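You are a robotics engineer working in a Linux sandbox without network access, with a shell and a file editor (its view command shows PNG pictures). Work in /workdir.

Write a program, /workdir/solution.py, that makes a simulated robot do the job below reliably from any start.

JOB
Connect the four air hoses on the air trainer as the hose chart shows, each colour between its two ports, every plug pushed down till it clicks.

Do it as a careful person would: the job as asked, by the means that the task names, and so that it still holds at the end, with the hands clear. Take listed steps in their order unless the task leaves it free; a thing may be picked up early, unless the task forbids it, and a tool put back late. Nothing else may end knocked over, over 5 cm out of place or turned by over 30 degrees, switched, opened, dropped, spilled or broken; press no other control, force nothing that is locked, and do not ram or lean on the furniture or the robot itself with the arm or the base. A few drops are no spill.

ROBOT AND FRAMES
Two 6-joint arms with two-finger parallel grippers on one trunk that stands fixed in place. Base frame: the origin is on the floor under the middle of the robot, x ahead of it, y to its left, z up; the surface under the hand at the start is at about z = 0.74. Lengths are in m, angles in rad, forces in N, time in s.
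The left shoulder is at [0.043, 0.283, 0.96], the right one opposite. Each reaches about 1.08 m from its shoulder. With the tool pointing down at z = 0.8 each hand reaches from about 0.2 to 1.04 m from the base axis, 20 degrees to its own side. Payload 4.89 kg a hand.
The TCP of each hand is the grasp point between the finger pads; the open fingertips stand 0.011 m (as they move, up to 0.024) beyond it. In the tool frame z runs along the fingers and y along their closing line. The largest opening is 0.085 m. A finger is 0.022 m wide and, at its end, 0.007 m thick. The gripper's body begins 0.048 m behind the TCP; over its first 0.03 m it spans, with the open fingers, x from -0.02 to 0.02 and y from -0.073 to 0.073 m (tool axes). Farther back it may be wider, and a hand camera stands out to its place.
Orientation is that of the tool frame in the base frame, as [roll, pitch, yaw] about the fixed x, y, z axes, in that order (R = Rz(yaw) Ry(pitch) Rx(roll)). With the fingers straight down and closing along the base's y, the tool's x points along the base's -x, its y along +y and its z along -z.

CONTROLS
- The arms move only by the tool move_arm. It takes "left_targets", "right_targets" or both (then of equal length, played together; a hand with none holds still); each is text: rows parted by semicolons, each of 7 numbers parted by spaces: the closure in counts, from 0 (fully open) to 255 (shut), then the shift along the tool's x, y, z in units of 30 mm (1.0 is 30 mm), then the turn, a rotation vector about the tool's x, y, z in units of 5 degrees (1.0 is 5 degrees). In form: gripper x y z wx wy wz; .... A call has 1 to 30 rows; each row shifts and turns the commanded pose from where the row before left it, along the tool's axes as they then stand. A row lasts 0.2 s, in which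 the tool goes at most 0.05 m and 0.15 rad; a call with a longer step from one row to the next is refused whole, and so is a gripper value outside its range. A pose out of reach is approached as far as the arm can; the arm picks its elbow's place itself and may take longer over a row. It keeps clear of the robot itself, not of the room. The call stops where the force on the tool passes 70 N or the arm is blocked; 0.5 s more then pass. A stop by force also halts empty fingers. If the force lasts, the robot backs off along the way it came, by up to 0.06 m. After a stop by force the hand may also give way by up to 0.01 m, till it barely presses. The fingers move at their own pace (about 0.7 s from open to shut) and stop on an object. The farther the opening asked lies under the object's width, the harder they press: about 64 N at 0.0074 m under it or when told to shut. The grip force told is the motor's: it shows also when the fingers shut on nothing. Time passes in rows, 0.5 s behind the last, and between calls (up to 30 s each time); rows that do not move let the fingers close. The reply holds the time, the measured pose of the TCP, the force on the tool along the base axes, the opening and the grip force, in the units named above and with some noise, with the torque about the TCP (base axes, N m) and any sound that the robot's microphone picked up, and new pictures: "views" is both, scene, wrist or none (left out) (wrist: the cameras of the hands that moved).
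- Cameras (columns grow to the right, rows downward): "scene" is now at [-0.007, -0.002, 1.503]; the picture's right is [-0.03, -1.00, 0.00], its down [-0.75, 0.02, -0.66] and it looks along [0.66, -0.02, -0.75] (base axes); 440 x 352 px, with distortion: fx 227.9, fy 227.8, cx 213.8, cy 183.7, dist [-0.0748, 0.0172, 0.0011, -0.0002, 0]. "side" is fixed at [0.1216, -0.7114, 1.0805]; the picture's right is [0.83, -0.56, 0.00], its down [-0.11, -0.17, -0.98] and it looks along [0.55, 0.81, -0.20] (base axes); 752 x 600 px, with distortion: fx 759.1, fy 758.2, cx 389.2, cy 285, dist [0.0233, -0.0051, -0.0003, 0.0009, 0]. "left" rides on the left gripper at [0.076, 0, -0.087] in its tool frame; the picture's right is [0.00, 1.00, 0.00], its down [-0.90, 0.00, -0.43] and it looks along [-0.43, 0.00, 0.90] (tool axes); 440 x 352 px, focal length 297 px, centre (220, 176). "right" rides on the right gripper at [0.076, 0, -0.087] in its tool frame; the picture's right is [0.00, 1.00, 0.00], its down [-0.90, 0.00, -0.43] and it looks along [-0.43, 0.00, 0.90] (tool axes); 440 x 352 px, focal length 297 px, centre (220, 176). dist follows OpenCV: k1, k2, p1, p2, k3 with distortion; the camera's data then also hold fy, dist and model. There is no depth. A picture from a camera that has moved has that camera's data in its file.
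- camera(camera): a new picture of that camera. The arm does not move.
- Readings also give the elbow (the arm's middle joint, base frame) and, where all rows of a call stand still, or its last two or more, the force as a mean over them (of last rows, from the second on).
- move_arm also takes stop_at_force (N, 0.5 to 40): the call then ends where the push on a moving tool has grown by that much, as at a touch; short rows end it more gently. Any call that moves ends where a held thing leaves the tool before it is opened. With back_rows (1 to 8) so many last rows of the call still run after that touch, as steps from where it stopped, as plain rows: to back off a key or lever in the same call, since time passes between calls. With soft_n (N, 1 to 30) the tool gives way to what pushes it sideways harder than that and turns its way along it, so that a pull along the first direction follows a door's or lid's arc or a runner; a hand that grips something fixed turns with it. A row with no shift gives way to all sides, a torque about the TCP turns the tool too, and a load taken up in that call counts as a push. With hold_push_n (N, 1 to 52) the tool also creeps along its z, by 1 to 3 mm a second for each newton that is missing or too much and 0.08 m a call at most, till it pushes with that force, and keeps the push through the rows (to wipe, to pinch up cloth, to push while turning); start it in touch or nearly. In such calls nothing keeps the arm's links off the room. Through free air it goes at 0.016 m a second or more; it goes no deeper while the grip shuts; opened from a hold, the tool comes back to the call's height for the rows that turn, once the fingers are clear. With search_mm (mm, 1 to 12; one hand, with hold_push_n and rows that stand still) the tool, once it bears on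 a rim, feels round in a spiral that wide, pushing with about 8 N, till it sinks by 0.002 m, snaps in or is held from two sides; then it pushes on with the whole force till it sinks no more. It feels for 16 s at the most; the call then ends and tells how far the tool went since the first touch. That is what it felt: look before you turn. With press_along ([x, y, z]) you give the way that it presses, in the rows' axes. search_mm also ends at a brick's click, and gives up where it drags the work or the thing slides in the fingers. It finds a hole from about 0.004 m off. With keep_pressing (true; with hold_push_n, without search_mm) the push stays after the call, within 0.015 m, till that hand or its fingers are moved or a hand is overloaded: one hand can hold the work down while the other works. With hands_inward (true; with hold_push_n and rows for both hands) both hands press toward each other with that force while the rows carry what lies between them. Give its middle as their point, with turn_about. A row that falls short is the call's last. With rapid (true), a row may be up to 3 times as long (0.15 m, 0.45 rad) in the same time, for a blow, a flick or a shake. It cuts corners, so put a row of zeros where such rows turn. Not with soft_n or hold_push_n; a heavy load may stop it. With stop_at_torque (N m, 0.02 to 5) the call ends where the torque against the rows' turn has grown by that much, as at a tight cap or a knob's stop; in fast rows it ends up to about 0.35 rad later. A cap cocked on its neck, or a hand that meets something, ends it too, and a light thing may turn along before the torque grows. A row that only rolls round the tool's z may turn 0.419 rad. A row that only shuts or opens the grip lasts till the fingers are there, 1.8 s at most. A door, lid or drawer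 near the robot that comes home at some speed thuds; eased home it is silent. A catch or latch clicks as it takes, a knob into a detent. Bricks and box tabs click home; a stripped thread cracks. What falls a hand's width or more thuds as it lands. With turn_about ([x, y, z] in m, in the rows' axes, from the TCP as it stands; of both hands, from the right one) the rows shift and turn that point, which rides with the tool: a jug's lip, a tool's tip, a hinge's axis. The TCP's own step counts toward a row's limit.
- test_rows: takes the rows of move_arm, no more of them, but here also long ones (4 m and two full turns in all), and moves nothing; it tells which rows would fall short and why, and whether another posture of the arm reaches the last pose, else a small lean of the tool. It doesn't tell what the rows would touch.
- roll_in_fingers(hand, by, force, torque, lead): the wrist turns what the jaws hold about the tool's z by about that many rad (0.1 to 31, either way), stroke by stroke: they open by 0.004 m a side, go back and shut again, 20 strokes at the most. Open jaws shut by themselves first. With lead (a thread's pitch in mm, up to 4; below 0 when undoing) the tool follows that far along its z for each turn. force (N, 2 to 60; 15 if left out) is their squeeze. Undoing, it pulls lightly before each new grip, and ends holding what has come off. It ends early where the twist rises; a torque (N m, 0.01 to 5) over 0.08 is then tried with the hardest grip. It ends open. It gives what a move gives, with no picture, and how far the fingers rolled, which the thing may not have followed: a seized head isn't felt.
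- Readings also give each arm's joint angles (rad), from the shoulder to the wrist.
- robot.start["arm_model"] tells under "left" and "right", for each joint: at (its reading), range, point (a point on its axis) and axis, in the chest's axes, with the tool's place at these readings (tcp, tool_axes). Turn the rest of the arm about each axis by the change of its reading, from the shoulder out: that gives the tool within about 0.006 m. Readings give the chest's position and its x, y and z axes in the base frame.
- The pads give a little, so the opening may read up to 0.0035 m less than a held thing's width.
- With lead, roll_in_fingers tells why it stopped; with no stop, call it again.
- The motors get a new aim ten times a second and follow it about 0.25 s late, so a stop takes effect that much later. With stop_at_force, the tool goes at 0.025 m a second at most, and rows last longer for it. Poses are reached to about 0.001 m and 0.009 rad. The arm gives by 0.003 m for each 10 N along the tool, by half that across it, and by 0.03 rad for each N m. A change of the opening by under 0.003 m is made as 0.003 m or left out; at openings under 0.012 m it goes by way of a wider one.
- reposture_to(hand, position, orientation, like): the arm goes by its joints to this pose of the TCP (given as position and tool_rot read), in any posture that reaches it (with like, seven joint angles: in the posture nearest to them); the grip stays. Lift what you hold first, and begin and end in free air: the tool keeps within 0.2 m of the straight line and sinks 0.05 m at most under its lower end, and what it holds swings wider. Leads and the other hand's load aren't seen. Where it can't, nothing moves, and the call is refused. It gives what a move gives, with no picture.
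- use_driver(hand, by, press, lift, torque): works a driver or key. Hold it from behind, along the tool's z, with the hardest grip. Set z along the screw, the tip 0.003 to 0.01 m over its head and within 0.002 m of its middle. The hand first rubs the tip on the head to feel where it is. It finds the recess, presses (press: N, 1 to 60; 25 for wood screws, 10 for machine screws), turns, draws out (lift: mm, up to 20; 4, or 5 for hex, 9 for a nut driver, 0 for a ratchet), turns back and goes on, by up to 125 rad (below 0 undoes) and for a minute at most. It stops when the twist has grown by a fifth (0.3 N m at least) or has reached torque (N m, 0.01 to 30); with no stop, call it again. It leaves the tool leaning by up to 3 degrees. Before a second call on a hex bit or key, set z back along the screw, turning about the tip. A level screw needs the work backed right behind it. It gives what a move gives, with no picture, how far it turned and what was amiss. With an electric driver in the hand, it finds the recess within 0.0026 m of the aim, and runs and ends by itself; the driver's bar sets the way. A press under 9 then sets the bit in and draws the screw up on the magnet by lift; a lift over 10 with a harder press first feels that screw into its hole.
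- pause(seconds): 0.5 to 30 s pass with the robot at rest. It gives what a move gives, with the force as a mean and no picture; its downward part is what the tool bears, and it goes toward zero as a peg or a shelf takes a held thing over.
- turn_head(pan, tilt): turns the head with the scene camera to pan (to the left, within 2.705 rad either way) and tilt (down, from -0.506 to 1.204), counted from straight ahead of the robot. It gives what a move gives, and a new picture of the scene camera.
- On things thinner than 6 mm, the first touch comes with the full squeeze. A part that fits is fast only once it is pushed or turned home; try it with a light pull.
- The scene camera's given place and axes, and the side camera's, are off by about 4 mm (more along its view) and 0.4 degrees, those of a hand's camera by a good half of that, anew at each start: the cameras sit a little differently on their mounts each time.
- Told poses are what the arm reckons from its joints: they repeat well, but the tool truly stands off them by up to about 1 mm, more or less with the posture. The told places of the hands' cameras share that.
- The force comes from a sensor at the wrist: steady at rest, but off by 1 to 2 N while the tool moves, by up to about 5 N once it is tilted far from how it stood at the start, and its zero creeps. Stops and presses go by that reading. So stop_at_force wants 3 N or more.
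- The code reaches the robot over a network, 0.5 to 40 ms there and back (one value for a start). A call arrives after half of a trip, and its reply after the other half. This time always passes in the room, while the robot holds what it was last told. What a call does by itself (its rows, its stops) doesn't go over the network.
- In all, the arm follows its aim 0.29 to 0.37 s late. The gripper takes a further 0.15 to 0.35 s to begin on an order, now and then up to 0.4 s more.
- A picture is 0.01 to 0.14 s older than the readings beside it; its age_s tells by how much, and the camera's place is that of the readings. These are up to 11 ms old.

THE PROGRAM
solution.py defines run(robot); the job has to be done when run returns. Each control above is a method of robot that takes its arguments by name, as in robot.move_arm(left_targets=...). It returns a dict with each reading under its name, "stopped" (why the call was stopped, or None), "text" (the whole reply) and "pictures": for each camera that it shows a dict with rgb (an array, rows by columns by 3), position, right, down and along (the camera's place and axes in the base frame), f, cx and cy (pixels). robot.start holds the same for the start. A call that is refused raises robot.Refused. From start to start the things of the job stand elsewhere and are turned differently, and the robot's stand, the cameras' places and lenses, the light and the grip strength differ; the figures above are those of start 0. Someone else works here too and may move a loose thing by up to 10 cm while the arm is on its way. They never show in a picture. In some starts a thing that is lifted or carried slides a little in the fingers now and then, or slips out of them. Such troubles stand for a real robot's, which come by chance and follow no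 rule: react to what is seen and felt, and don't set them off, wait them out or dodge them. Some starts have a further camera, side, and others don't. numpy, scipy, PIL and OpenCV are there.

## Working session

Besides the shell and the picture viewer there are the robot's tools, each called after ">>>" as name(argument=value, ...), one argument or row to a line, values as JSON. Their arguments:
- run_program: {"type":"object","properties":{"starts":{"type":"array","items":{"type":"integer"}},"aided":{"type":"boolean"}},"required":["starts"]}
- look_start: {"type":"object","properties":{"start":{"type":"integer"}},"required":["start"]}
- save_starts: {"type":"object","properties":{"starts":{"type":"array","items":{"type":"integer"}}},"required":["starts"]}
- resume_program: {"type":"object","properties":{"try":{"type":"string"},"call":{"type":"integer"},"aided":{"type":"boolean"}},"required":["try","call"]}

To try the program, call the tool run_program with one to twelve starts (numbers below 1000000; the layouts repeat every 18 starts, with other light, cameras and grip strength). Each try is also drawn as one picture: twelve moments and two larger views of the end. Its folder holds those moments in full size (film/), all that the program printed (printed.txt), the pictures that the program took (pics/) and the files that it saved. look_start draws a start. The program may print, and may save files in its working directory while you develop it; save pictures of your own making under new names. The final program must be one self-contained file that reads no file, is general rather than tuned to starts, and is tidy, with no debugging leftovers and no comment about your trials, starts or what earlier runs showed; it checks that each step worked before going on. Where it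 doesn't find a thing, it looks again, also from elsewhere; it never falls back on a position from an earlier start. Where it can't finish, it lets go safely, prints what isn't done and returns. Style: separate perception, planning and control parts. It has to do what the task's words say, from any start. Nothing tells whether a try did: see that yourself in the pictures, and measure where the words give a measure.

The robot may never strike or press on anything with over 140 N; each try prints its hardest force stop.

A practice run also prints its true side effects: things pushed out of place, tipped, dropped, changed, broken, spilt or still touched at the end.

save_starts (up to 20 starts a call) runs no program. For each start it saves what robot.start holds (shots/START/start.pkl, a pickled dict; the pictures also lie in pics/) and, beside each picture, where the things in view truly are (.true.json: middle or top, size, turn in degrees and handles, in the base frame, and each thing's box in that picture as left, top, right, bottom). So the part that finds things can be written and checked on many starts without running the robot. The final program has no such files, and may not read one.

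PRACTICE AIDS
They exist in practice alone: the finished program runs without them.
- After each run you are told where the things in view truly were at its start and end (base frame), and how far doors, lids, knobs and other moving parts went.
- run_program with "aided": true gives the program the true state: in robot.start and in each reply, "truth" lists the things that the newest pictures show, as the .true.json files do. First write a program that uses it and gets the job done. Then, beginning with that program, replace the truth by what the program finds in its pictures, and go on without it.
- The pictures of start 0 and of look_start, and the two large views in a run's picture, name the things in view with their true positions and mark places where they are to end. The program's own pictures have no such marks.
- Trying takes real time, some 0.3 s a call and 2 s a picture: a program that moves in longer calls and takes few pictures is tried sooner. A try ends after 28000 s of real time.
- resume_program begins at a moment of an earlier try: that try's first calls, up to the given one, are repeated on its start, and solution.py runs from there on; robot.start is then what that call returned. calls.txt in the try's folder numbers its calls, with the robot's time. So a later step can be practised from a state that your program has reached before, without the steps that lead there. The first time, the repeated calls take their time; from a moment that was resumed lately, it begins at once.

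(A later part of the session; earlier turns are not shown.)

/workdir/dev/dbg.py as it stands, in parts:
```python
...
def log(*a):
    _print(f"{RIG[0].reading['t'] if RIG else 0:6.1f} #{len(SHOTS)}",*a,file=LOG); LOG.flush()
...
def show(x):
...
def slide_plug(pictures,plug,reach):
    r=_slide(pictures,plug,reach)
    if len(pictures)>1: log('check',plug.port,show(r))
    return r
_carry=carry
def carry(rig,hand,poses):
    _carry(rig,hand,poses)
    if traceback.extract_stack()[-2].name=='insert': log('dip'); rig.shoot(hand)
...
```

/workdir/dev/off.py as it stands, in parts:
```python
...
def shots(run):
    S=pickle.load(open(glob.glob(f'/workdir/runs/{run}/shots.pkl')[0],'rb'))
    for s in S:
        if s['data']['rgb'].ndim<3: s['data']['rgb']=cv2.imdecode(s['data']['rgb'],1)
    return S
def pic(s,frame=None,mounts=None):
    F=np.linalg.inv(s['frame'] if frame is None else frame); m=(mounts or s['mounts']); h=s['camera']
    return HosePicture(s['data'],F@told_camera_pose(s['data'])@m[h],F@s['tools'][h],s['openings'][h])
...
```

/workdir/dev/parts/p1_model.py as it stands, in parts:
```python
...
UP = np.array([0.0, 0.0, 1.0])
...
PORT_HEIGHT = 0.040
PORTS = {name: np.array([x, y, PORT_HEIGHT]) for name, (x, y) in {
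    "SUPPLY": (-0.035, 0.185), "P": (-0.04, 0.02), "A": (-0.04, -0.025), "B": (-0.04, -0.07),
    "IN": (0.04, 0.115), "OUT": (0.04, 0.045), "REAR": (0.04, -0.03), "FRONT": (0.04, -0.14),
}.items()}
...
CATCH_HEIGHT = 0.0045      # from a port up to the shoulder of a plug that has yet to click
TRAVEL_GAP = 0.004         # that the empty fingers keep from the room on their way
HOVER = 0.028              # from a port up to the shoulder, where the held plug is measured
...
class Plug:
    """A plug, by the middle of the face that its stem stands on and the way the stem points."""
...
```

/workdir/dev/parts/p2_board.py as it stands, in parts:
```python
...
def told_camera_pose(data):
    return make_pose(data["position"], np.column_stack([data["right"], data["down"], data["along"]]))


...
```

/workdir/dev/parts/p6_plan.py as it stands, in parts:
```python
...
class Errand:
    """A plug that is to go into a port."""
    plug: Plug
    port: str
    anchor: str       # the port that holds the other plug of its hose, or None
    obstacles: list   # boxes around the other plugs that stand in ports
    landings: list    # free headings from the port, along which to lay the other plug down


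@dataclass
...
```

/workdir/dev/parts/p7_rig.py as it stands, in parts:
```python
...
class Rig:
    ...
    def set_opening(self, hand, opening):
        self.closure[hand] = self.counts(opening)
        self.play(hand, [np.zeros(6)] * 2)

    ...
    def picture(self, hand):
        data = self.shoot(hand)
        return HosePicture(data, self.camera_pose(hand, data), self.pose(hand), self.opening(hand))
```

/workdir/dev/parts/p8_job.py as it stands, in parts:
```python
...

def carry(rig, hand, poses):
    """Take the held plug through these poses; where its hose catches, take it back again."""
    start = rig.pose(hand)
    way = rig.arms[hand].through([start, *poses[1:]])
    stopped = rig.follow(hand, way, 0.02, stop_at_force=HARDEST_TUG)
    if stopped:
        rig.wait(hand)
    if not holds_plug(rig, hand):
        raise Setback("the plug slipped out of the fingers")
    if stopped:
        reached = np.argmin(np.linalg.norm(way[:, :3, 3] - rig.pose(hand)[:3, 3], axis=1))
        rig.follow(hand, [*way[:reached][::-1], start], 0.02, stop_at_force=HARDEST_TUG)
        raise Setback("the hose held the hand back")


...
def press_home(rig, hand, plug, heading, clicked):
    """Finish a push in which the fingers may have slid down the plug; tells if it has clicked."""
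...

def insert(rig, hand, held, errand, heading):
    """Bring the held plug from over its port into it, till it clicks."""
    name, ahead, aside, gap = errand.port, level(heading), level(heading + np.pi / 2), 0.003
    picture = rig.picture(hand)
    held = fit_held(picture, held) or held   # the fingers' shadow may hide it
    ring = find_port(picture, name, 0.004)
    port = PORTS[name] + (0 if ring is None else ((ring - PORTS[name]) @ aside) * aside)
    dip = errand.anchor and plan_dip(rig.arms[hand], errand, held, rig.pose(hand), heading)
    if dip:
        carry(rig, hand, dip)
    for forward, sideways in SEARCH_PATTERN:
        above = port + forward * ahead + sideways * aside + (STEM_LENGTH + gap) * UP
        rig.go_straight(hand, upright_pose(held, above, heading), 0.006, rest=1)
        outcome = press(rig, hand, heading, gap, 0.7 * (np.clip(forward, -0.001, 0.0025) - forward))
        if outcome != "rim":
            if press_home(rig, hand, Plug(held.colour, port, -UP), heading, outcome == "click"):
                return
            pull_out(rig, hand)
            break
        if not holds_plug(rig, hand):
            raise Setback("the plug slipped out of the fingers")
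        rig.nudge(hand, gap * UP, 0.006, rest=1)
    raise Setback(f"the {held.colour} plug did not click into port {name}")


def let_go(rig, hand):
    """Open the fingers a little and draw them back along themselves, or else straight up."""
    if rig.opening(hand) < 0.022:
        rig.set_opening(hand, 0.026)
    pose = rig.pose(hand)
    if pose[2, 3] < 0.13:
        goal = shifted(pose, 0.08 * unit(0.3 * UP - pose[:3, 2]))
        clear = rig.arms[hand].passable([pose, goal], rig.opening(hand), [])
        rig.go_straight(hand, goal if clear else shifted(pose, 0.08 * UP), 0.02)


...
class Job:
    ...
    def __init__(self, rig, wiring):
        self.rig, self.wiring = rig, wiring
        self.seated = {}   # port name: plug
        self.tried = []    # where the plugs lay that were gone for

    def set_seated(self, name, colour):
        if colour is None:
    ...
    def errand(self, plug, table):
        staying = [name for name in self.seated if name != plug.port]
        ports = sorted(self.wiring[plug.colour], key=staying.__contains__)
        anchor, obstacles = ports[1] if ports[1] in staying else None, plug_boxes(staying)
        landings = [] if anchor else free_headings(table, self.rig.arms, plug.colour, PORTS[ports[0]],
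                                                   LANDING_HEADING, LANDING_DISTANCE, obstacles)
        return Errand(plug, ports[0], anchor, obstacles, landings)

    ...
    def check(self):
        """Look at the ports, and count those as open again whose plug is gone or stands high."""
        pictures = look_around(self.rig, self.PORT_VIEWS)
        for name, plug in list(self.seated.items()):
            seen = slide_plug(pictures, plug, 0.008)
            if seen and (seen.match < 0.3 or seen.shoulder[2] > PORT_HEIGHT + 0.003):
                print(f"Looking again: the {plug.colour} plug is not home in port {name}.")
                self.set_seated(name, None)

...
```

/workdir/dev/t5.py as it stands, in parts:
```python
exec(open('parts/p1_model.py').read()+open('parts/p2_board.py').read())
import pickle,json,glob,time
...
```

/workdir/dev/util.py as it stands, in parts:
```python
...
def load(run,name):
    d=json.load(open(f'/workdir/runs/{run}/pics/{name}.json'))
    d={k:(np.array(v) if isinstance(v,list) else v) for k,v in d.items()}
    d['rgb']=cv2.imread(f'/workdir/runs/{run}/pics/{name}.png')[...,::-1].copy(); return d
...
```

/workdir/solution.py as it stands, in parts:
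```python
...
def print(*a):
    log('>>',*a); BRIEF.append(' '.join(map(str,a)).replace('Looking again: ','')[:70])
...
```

```bash
cd /workdir/runs; grep -h "OFFSET" 015_*/log.txt 016_*/log.txt | awk '{print $5, $9}' | sort | awk '{a[$1]=a[$1]" "$2} END{for(k in a) print k, a[k]}'; grep -n "OFFSET" 015_start8/log.txt
```

```text
A  0.1 0.3 0.3 0.3 0.4 0.4 0.4 0.5 0.6 0.7 0.8 0.8 0.8 0.9 1.2 1.2 1.4 1.5 1.8 2.0 4.8 5.1
REAR  -0.1 -0.4 -0.6 -1.4 0.1 0.3 0.4 0.5 0.6 0.7 0.7 0.7 0.7 0.8 0.9 0.9 1.0 1.0 1.1 1.1 1.4 2.1
B  -0.2 -0.3 -0.6 0.3 0.6 0.6 0.7 0.8 0.8 0.8 0.9 1.0 1.0 1.1 1.1 1.1 1.2 1.2 1.3 1.4 1.6 1.7
P  0.2 0.7 0.9 0.9 1.0 1.0 1.0 1.0 1.1 1.1 1.1 1.1 1.1 1.3 1.3 1.4 1.5 1.6 1.6 2.1 2.2 3.6
OUT  -0.0 -0.2 -0.2 -0.4 -0.7 -0.9 0.4 0.4 0.5 0.5 0.6 0.8 0.8 0.9 0.9 1.0 1.1 1.3 1.4 1.5 1.7 2.4
IN  -0.0 -0.2 -0.4 0.1 0.1 0.1 0.2 0.2 0.2 0.2 0.3 0.4 0.5 0.5 0.5 0.5 0.6 0.7 0.9 1.0 1.0 1.1
SUPPLY  -0.2 0.1 0.3 0.3 0.4 0.4 0.4 0.4 0.6 0.7 0.7 0.7 0.7 0.8 0.9 0.9 0.9 1.0 1.0 1.2 1.3 1.4 3.8
FRONT  -0.0 0.1 0.1 0.1 0.3 0.3 0.4 0.5 0.5 0.5 0.6 0.7 0.7 0.7 0.8 0.8 0.8 0.9 0.9 1.1 1.2 1.5
21: 138.4 #17 OFFSET right SUPPLY 80 1.6 -0.5 0.4
39: 202.3 #24 OFFSET left IN 60 0.9 0.2 1.0
58: 281.0 #31 OFFSET right P 70 0.8 -0.4 1.1
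77: 346.7 #38 OFFSET left OUT 80 0.6 0.8 -0.0
108: 455.0 #45 OFFSET left A 80 0.4 -0.6 5.1
128: 522.5 #52 OFFSET left REAR 70 -0.4 0.1 -0.6
146: 600.8 #59 OFFSET right B 80 1.6 -0.8 1.1
164: 665.9 #66 OFFSET left FRONT 50 1.0 0.2 0.8
```

```bash
cd /workdir/runs/016_start29; head -3 calls.txt; grep -n " 56[0-9]\.\| 57[0-2]\." calls.txt | cut -c1-170; cd ../015_start8; sed -n 109,130p log.txt;  grep -n " 5[12][0-9]\." calls.txt | cut -c1-120
```

```text
1 2.7 s move_arm
2 5.4 s move_arm
3 5.4 s camera
253:253 561.2 s move_arm
254:254 562.6 s move_arm
255:255 564.1 s move_arm
256:256 565.5 s move_arm
257:257 567.6 s move_arm
258:258 569.1 s move_arm
259:259 571.3 s move_arm
 466.1 #47 plan_errand [<red S[-176.3   38.6    7.3] a[-0.92 -0.4  -0.  ] m0.90> to REAR land[]] -> [left 9.6 <grip out[-0.01  0.02  1.  ] lean42 d6.0 o23 c8.9>]
 466.1 #47 plan_errand [<red S[-40. -25.  40.] a[-0. -0. -1.] m0.00> to A land[165. 170.]] -> [left 1.0 <grip out[-1.  0.  0.] lean42 d6.0 o27 c0.0>]
 466.1 #47 choose -> (<red S[-176.3   38.6    7.3] a[-0.92 -0.4  -0.  ] m0.90>, left)
 477.7 #49 plan_errand [<red S[-177.2   38.7    7.4] a[-0.92 -0.4  -0.02] m0.93> to REAR land[]] -> [left 5.1 <grip out[-0.11  0.2   0.97] lean42 d3.0 o23 c4.3>]
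 488.5 #51 fit_held -> <red S[ 2.7  0.  36.6] a[0.67 0.   0.74] m0.93>
 488.5 #51 take left <red S[-177.2   38.7    7.4] a[-0.92 -0.4  -0.02] m0.93> <grip out[-0.11  0.2   0.97] lean42 d3.0 o23 c4.3> -> <red S[ 2.7  0.  36.6] a[0.67 0.   0.74] m0.93>
 507.5 #52 fit_held -> <red S[ 4.4  0.  38.4] a[0.67 0.   0.74] m0.57>
 510.2 #52       z [ 32.4 -50.3  85.7] F [ 1.  -0.5  1.7] M [0.05 0.15 0.12]
 511.8 #52       z [ 32.1 -50.2  80.7] F [-1.   0.1  5.2] M [0.2  0.15 0.13]
 513.3 #52       z [ 32.  -50.5  78.8] F [-1.7  0.6 11.2] M [0.26 0.17 0.17]
 514.8 #52       z [ 31.9 -50.6  76.8] F [-2.8  1.3 17. ] M [0.42  0.151 0.19 ]
 516.2 #52       z [ 31.6 -50.7  75.6] F [-2.9  0.4 23.8] M [0.47  0.141 0.19 ]
 517.7 #52       z [ 31.4 -50.9  75.1] F [-3.6 -0.6 31.4] M [0.62  0.091 0.21 ]
 519.1 #52       z [ 31.4 -50.8  73. ] F [-3.5 -2.4 36.1] M [ 0.78  -0.019  0.2  ]
 520.6 #52    NOTE heard: snap
 520.6 #52       z [ 31.2 -52.3  70.6] F [-3.7 -5.1 40.5] M [0.76  0.001 0.21 ]
 522.5 #52       z [ 32.1 -51.6  70.8] F [2.9 1.5 2.8] M [0.21 0.   0.09]
 522.5 #52 press -> click
 522.5 #52 insert REAR 1.222 -> None
 522.5 #52 OFFSET left REAR 70 -0.4 0.1 -0.6
 533.3 #54 plan_errand [<green S[-132.4 -157.8    7.6] a[ 0.15 -0.99  0.  ] m0.90> to B land[165. 160.]] -> [right 0.5 <grip out[-0.05 -0.01  1.  ] lean42 d6.0 o27 c0.0>]
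 533.3 #54 plan_errand [<green S[-135.2  162.3    7.6] a[0.13 0.99 0.  ] m0.88> to B land[165. 160.]] -> [left 1.7 <grip out[-0.05  0.01  1.  ] lean42 d6.0 o27 c0.0>]
197:197 510.2 s move_arm
198:198 511.8 s move_arm
199:199 513.3 s move_arm
200:200 514.8 s move_arm
201:201 516.2 s move_arm
202:202 517.7 s move_arm
203:203 519.1 s move_arm
204:204 520.6 s move_arm
205:205 522.5 s move_arm
206:206 523.9 s move_arm
207:207 526.2 s move_arm
208:208 529.7 s move_arm
209:209 529.7 s camera
```

```bash
cd /workdir/dev; cat > exp_pull.py <<'EOF'
import numpy as np, pickle
from scipy.spatial.transform import Rotation
def run(robot):
    r=robot.start
    hand=min(('left','right'),key=lambda h:r[h+'_finger_gap'])
    R=Rotation.from_euler('xyz',r[hand+'_tool_rot']).as_matrix()
    def mv(g,dz,n=3):
        s=R.T@np.array([0,0,dz])/0.03
        r=robot.move_arm(**{hand+'_targets':f'{g} {s[0]:.4f} {s[1]:.4f} {s[2]:.4f} 0 0 0'+f'; {g} 0 0 0 0 0 0'*n})
        c=robot.camera(camera=hand)
        p=np.array(r[hand+'_position'])
        T=[t for t in c['truth'] if 'plug' in str(t.get('name'))]
        t=min(T,key=lambda t:np.linalg.norm(np.array(t.get('middle',t.get('top')))[:2]-(p+R[:,2]*0.025)[:2]))
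        print(g,dz,round(p[2]*1000,1),np.round(r.get(hand+'_mean force',r[hand+'_force']),1),r.get('heard'),t['name'],t.get('middle',t.get('top')))
        return t
    print(mv(255,0))
    mv(177,0); mv(177,0); mv(255,0)
    for i in range(10): mv(255,0.0012)
EOF
cp exp_pull.py ../solution.py
```

```text
(no output)
```

>>> resume_program(
  try="016_start29",
  call=257,
  aided=true,
)

```text
start 29: the program crashed; ended at 569 s after 2 calls; force stops 0; side effects: al yellow hose a is still touched; picture: runs/017_start29/film.png
truly, at the start (base frame, m): blue air hose middle [0.714, -0.016, 0.743]; blue hose plug middle [0.692, 0.135, 0.747], turned -16.0 degrees; blue hose plug middle [0.737, -0.168, 0.747], turned -149.0 degrees; yellow air hose middle [0.576, 0.115, 0.743]; yellow hose plug middle [0.599, 0.267, 0.747], turned 67.0 degrees; yellow hose plug middle [0.553, -0.037, 0.747], turned 94.0 degrees; red air hose middle [0.735, 0.082, 0.743]; red hose plug middle [0.716, 0.235, 0.747], turned 107.0 degrees; red hose plug middle [0.754, -0.07, 0.747], turned 81.0 degrees; green air hose middle [0.662, 0.038, 0.743]; green hose plug middle [0.669, 0.192, 0.747], turned -36.0 degrees; green hose plug middle [0.656, -0.115, 0.747], turned -140.0 degrees; teach pointer middle [0.702, 0.535, 0.797], turned -90.0 degrees; mast camera middle [0.772, 0.535, 0.779], turned 0.0 degrees; tool holder middle [0.738, 0.535, 0.754], turned -90.0 degrees; index pin middle [0.643, 0.71, 0.748], turned -90.0 degrees
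truly, at the end (base frame, m): blue air hose middle [0.845, 0.227, 0.841]; blue hose plug middle [0.898, 0.165, 0.789], turned 0.0 degrees; blue hose plug middle [0.823, 0.235, 0.789], turned -96.0 degrees; yellow air hose middle [0.891, 0.096, 0.81]; yellow hose plug middle [0.898, 0.096, 0.791], turned -31.0 degrees; yellow hose plug middle [0.818, 0.07, 0.789], turned -71.0 degrees; red air hose middle [0.735, 0.082, 0.743]; red hose plug middle [0.716, 0.235, 0.747], turned 102.0 degrees; red hose plug middle [0.754, -0.07, 0.747], turned 84.0 degrees; green air hose middle [0.662, 0.038, 0.743]; green hose plug middle [0.669, 0.192, 0.747], turned 95.0 degrees; green hose plug middle [0.656, -0.115, 0.747], turned 88.0 degrees; hose chart middle [1.037, 0.05, 0.873], turned -90.0 degrees; teach pointer middle [0.702, 0.535, 0.797], turned -90.0 degrees
Traceback (most recent call last):
  File "solution.py", line 16, in run
    print(mv(255,0))
          ~~^^^^^^^
  File "solution.py", line 13, in mv
    t=min(T,key=lambda t:np.linalg.norm(np.array(t.get('middle',t.get('top')))[:2]-(p+R[:,2]*0.025)[:2]))
  File "solution.py", line 13, in <lambda>
    t=min(T,key=lambda t:np.linalg.norm(np.array(t.get('middle',t.get('top')))[:2]-(p+R[:,2]*0.025)[:2]))
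                                        ~~~~~~~~~~~~~~~~~~~~~~~~~~~~~~~~~~~~~~^^^^
IndexError: too many indices for array: array is 0-dimensional, but 1 were indexed
```

```bash
cd /workdir/dev; ls /workdir/shots | head -3; cat $(ls /workdir/shots/*/pics/*left*.true.json | head -1) | head -c 700
```

```text
0
1
10
{"time_s": 0.0, "things": [{"name": "blue air hose", "centre": [0.619, 0.115, 0.743], "corners": [[0.611, -0.02, 0.747], [0.627, 0.25, 0.747], [0.627, 0.25, 0.747], [0.611, -0.02, 0.747]], "top_z": 0.747, "box": [45, 170, 233, 183]}, {"name": "blue hose plug", "centre": [0.628, 0.268, 0.747], "size": [0.015, 0.017, 0.039], "yaw": -28.0, "tilt": 90, "foot_top_z": [0.74, 0.755], "box": [233, 177, 260, 188]}, {"name": "blue hose plug", "centre": [0.61, -0.038, 0.747], "size": [0.015, 0.017, 0.039], "yaw": -161.0, "tilt": 90, "foot_top_z": [0.74, 0.755], "box": [17, 165, 47, 177]}, {"name": "yellow air hose", "centre": [0.525, 0.074, 0.743], "corners": [[0.526, -0.061, 0.747], [0.526, -0.061, 0.
```

```bash
cd /workdir/dev; sed -i "s/t.get('middle',t.get('top'))/t['centre']/g; s/t\['name'\],t\['centre'\])/t['name'],t['centre'],t.get('tilt'),t.get('foot_top_z'))/" exp_pull.py; cp exp_pull.py ../solution.py
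```

```text
(no output)
```

>>> resume_program(
  try="016_start29",
  call=257,
  aided=true,
)

```text
start 29: the program ran to its end; ended at 589 s after 28 calls; force stops 0; side effects: al yellow hose a is still touched; picture: runs/018_start29/film.png
truly, at the start (base frame, m): blue air hose middle [0.714, -0.016, 0.743]; blue hose plug middle [0.692, 0.135, 0.747], turned -16.0 degrees; blue hose plug middle [0.737, -0.168, 0.747], turned -149.0 degrees; yellow air hose middle [0.576, 0.115, 0.743]; yellow hose plug middle [0.599, 0.267, 0.747], turned 67.0 degrees; yellow hose plug middle [0.553, -0.037, 0.747], turned 94.0 degrees; red air hose middle [0.735, 0.082, 0.743]; red hose plug middle [0.716, 0.235, 0.747], turned 107.0 degrees; red hose plug middle [0.754, -0.07, 0.747], turned 81.0 degrees; green air hose middle [0.662, 0.038, 0.743]; green hose plug middle [0.669, 0.192, 0.747], turned -36.0 degrees; green hose plug middle [0.656, -0.115, 0.747], turned -140.0 degrees; teach pointer middle [0.702, 0.535, 0.797], turned -90.0 degrees; mast camera middle [0.772, 0.535, 0.779], turned 0.0 degrees; tool holder middle [0.738, 0.535, 0.754], turned -90.0 degrees; index pin middle [0.643, 0.71, 0.748], turned -90.0 degrees
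truly, at the end (base frame, m): blue air hose middle [0.845, 0.227, 0.841]; blue hose plug middle [0.898, 0.165, 0.789], turned 0.0 degrees; blue hose plug middle [0.823, 0.235, 0.789], turned -96.0 degrees; yellow air hose middle [0.892, 0.095, 0.819]; yellow hose plug middle [0.898, 0.095, 0.804], turned -31.0 degrees; yellow hose plug middle [0.818, 0.07, 0.789], turned -71.0 degrees; red air hose middle [0.735, 0.082, 0.743]; red hose plug middle [0.716, 0.235, 0.747], turned 102.0 degrees; red hose plug middle [0.754, -0.07, 0.747], turned 84.0 degrees; green air hose middle [0.662, 0.038, 0.743]; green hose plug middle [0.669, 0.192, 0.747], turned 95.0 degrees; green hose plug middle [0.656, -0.115, 0.747], turned 88.0 degrees; hose chart middle [1.037, 0.05, 0.873], turned -90.0 degrees; teach pointer middle [0.702, 0.535, 0.797], turned -90.0 degrees
255 0 809.6 [0.4 2.2 1.2] None yellow hose plug [0.898, 0.096, 0.791] 2 [0.771, 0.811]
{'name': 'yellow hose plug', 'centre': [0.898, 0.096, 0.791], 'size': [0.015, 0.017, 0.039], 'yaw': -31.0, 'tilt': 2, 'foot_top_z': [0.771, 0.811]}
177 0 808.4 [ 0.5  0.2 -0.2] None yellow hose plug [0.898, 0.095, 0.791] 2 [0.771, 0.811]
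177 0 808.4 [ 0.6 -0.6 -0.8] None yellow hose plug [0.898, 0.095, 0.791] 2 [0.771, 0.811]
255 0 808.4 [ 0.3 -0.7 -0.8] None yellow hose plug [0.898, 0.095, 0.791] 2 [0.771, 0.811]
255 0.0012 808.5 [ 0.6 -0.8 -3.2] None yellow hose plug [0.898, 0.095, 0.791] 2 [0.771, 0.811]
255 0.0012 808.6 [ 0.6 -1.5 -6.9] None yellow hose plug [0.898, 0.095, 0.791] 2 [0.771, 0.811]
255 0.0012 808.6 [  0.6  -2.3 -10.5] None yellow hose plug [0.898, 0.095, 0.791] 1 [0.772, 0.811]
255 0.0012 808.7 [  0.7  -3.  -15.8] None yellow hose plug [0.898, 0.095, 0.791] 1 [0.772, 0.811]
255 0.0012 808.8 [  0.9  -3.3 -18.3] None yellow hose plug [0.898, 0.095, 0.791] 1 [0.772, 0.811]
255 0.0012 816.5 [ 0.4 -2.3 -8.6] pop yellow hose plug [0.898, 0.095, 0.799] 2 [0.779, 0.819]
255 0.0012 817.1 [ 0.8 -0.4 -1.2] None yellow hose plug [0.898, 0.095, 0.8] 1 [0.78, 0.82]
255 0.0012 817.9 [ 1.  -0.2 -1.3] None yellow hose plug [0.898, 0.095, 0.801] 1 [0.781, 0.82]
255 0.0012 819.0 [ 0.6 -0.1 -1.4] None yellow hose plug [0.898, 0.095, 0.802] 1 [0.782, 0.821]
255 0.0012 821.2 [ 0.8  0.  -1.5] None yellow hose plug [0.898, 0.095, 0.804] 1 [0.784, 0.823]
```

```bash
cd /workdir/runs/018_start29; ls pics | head; python3 -c "
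import cv2,glob,numpy as np
f=sorted(glob.glob('pics/*right*.png'))
ims=[cv2.resize((255*(cv2.imread(f[i])[120:320,130:310]/255)**0.7).astype(np.uint8),None,fx=2.5,fy=2.5,interpolation=cv2.INTER_CUBIC) for i in (0,2,len(f)-1)]
cv2.imwrite('/workdir/view/a.png',np.hstack(ims))"
```

```text
299_right.json
299_right.png
301_right.json
301_right.png
303_right.json
303_right.png
305_right.json
305_right.png
307_right.json
307_right.png
```

View /workdir/view/a.png

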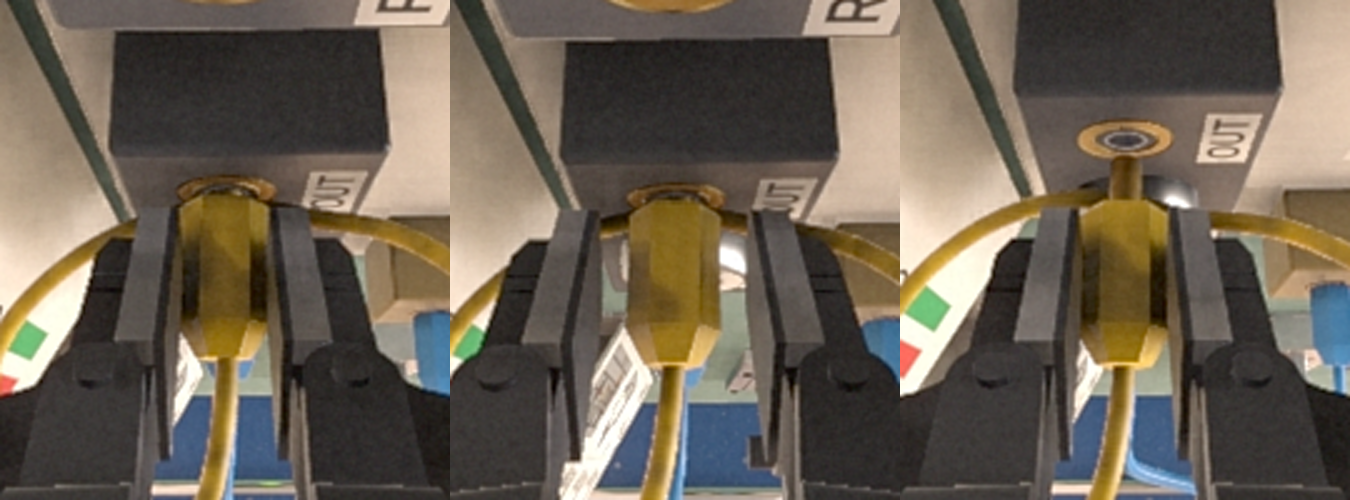

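```bash
cd /workdir/dev; cat off.py; cat /workdir/runs/018_start29/pics/303_right.json | head -c 900
```

```text
import glob,pickle,time,sys
exec(''.join(open(f).read() for f in sorted(glob.glob('/workdir/dev/parts/p*.py'))))
np.set_printoptions(precision=4, suppress=True, linewidth=200)
def shots(run):
    S=pickle.load(open(glob.glob(f'/workdir/runs/{run}/shots.pkl')[0],'rb'))
    for s in S:
        if s['data']['rgb'].ndim<3: s['data']['rgb']=cv2.imdecode(s['data']['rgb'],1)
    return S
def pic(s,frame=None,mounts=None):
    F=np.linalg.inv(s['frame'] if frame is None else frame); m=(mounts or s['mounts']); h=s['camera']
    return HosePicture(s['data'],F@told_camera_pose(s['data'])@m[h],F@s['tools'][h],s['openings'][h])
def grid(ims,n,name='a',sc=1):
    ims=list(ims)
    while len(ims)%n: ims.append(ims[0]*0)
    g=np.vstack([np.hstack(ims[j:j+n]) for j in range(0,len(ims),n)])
    if sc!=1: g=cv2.resize(g,None,fx=sc,fy=sc,interpolation=cv2.INTER_CUBIC if sc>1 else cv2.INTER_AREA)
    cv2.imwrite(f'/workdir/view/{name}.png',g)
def bgr(p): return np.clip(p.rgb[...,::-1],0,255).astype(np.uint8).copy()
TRUE={0:(.758,0),4:(.708,-.1),5:(.708,0),11:(.858,.05),16:(.758,-.05),10:(.808,-.1),1:(.758,.1),2:(.758,0),3:(.758,0),6:(.708,.05),7:(.758,0),8:(.808,.1),9:(.708,-.05),12:(.758,0),13:(.708,-.1),14:(.758,.1),15:(.808,.05),17:(.708,0)}
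def true_frame(st): return make_pose([*TRUE[st%18],.74],np.eye(3))
def true_plugs(truth,F):
    out=[]
    for colour in COLOURS:
        ends=[np.array(c) for t in truth if t['name']==colour+' air hose' for c in t['corners']]
        for t in truth:
            if t['name']==colour+' hose plug' and ends:
                c=np.array(t['centre']); e=min(ends,key=lambda e:abs(np.linalg.norm(e-c)-0.0185))
                a=unit(c-e); out.append(Plug(colour,c+0.0085*a,a).moved(np.linalg.inv(F)))
    return out

def draw(im,p,plug,col=(255,0,255),sc=1):
    P=lambda x: ((p.project(x)+0.5)*sc-0.5)
    h=cv2.convexHull((P(plug.body())*16).astype(np.int32)); cv2.polylines(im,[h],True,col,1,cv2.LINE_AA,4)
    a,b=(P(plug.along(np.array([0,0.011])))*16).astype(int); cv2.line(im,tuple(map(int,a)),tuple(map(int,b)),col,1,cv2.LINE_AA,4)
def crop(p,c,plugs=(),half=0.04,size=220,mask=None):
    u=p.project(c); sc=size/(2*half*p.scale_at(c))
    src=bgr(p) if mask is None else cv2.cvtColor((p.share(mask)*(155+100*p.free)+60*(1-p.free)).clip(0,255).astype(np.uint8),cv2.COLOR_GRAY2BGR)
    A=np.array([[sc,0,size/2-u[0]*sc],[0,sc,size/2-u[1]*sc]]); im=cv2.warpAffine(src,A,(size,size),flags=cv2.INTER_LINEAR)
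    for q,col in zip(plugs,[(255,0,255),(255,255,255),(0,255,255)]):
        P=lambda x:(((p.project(x)-u)*sc+size/2)*16).astype(np.int32)
        cv2.polylines(im,[cv2.convexHull(P(q.body()))],True,col,1,cv2.LINE_AA,4); cv2.polylines(im,[P(q.along(np.array([0,0.011])))],False,col,1,cv2.LINE_AA,4)
    return im
def arms_for(st):
    start=pickle.load(open(f'/workdir/shots/{st%18}/start.pkl','rb')); F=np.linalg.inv(true_frame(st))
    chest=F@make_pose(start["chest position"], np.transpose(start["chest axes"]))
    return {h:Arm(start['arm_model'][h],chest) for h in HANDS}
{"position": [0.8987, -0.0385, 0.8227], "right": [-1.0, 0.0068, 0.001], "down": [0.0035, 0.3898, 0.9209], "along": [0.0059, 0.9208, -0.3898], "f": 297.4, "cx": 220.0, "cy": 176.0, "age_s": 0.035}
```

```bash
cd /workdir/dev; cp -r parts parts_v14; python3 - <<'EOF'
import re
p='parts/p8_job.py'; s=open(p).read()
s=s.replace('''def insert(rig, hand, held, errand, heading):''','''def lies_flush(rig, hand, plug, tolerance):
    """Open the fingers and look whether the plug's shoulder is on its port; if not, grip it again.

    A plug can click with a loop of hose pinched under its shoulder.
    """
    rig.set_opening(hand, RELEASE_OPENING)
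    seen = slide_plug([rig.picture(hand)], plug, 0.006)
    if seen and seen.match > 0.6 and seen.shoulder[2] > PORT_HEIGHT + tolerance:
        rig.set_opening(hand, 0)
        return False
    return True


def insert(rig, hand, held, errand, heading):''')
s=s.replace('''            if press_home(rig, hand, Plug(held.colour, port, -UP), heading, outcome == "click"):
                return
''','''            plug = Plug(held.colour, port, -UP)
            if (press_home(rig, hand, plug, heading, outcome == "click")
                    and lies_flush(rig, hand, plug, errand.tolerance)):
                return
''')
s=s.replace('''did not click into port {name}")''','''did not go home in port {name}")''')
s=s.replace("rig.set_opening(hand, 0.026)","rig.set_opening(hand, RELEASE_OPENING)")
s=s.replace('''        self.tried = []    # where the plugs lay that were gone for
''','''        self.tried = []    # where the plugs lay that were gone for
        self.aimed = []    # the ports that a plug was brought to
''')
s=s.replace('''        return Errand(plug, ports[0], anchor, obstacles, landings)''','''        tolerance = FLUSH if self.aimed.count(ports[0]) < 3 else LATCHED
        return Errand(plug, ports[0], anchor, obstacles, landings, tolerance)''')
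s=s.replace('''            carry(rig, hand, poses)
            insert(rig''','''            carry(rig, hand, poses)
            self.aimed.append(errand.port)
            insert(rig''')
s=s.replace("PORT_HEIGHT + 0.003):","PORT_HEIGHT + LATCHED):")
open(p,'w').write(s)
p='parts/p6_plan.py'; s=open(p).read()
s=s.replace('''along which to lay the other plug down
''','''along which to lay the other plug down
    tolerance: float  # how high over the port its shoulder may stay
''')
open(p,'w').write(s)
p='parts/p1_model.py'; s=open(p).read()
s=s.replace('''TRAVEL_GAP =''','''LATCHED = 0.003            # and at most to that of one that has clicked
FLUSH = 0.0013             # and to that of one with nothing under it
RELEASE_OPENING = 0.026    # that frees a plug and keeps clear of its neighbours
TRAVEL_GAP =''')
open(p,'w').write(s)
p='dbg.py'; s=open(p).read()
s=s.replace('''    if len(pictures)>1: log('check',plug.port,show(r))''','''    if len(pictures)>1: log('check',plug.port,show(r))
    elif reach==0.006: log('FLUSH',plug.port,show(r))''')
open(p,'w').write(s)
EOF
sh b.sh; cat > t41.py <<'EOF'
from off import *
import json
S=shots('016_start29'); s=dict(S[50])
for n,op in ((299,0.0165),(303,0.026)):
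    d=json.load(open(f'/workdir/runs/018_start29/pics/{n}_right.json')); d['rgb']=cv2.imread(f'/workdir/runs/018_start29/pics/{n}_right.png')[...,::-1]
    d={k:(np.array(v) if isinstance(v,list) else v) for k,v in d.items()}
    rel=np.linalg.inv(told_camera_pose(S[50]['data']))@S[50]['tools']['right']
    s['data']=d; s['tools']={'right':told_camera_pose(d)@rel}; s['openings']={'right':op}
    r=slide_plug([pic(s)],Plug('yellow',PORTS['OUT'],-UP),0.006); print(r.shoulder,r.match)
EOF
python3 t41.py
```

```text
[0.04  0.045 0.042] 0.7554893759803487
[0.04   0.045  0.0415] 0.7544890791116811
```

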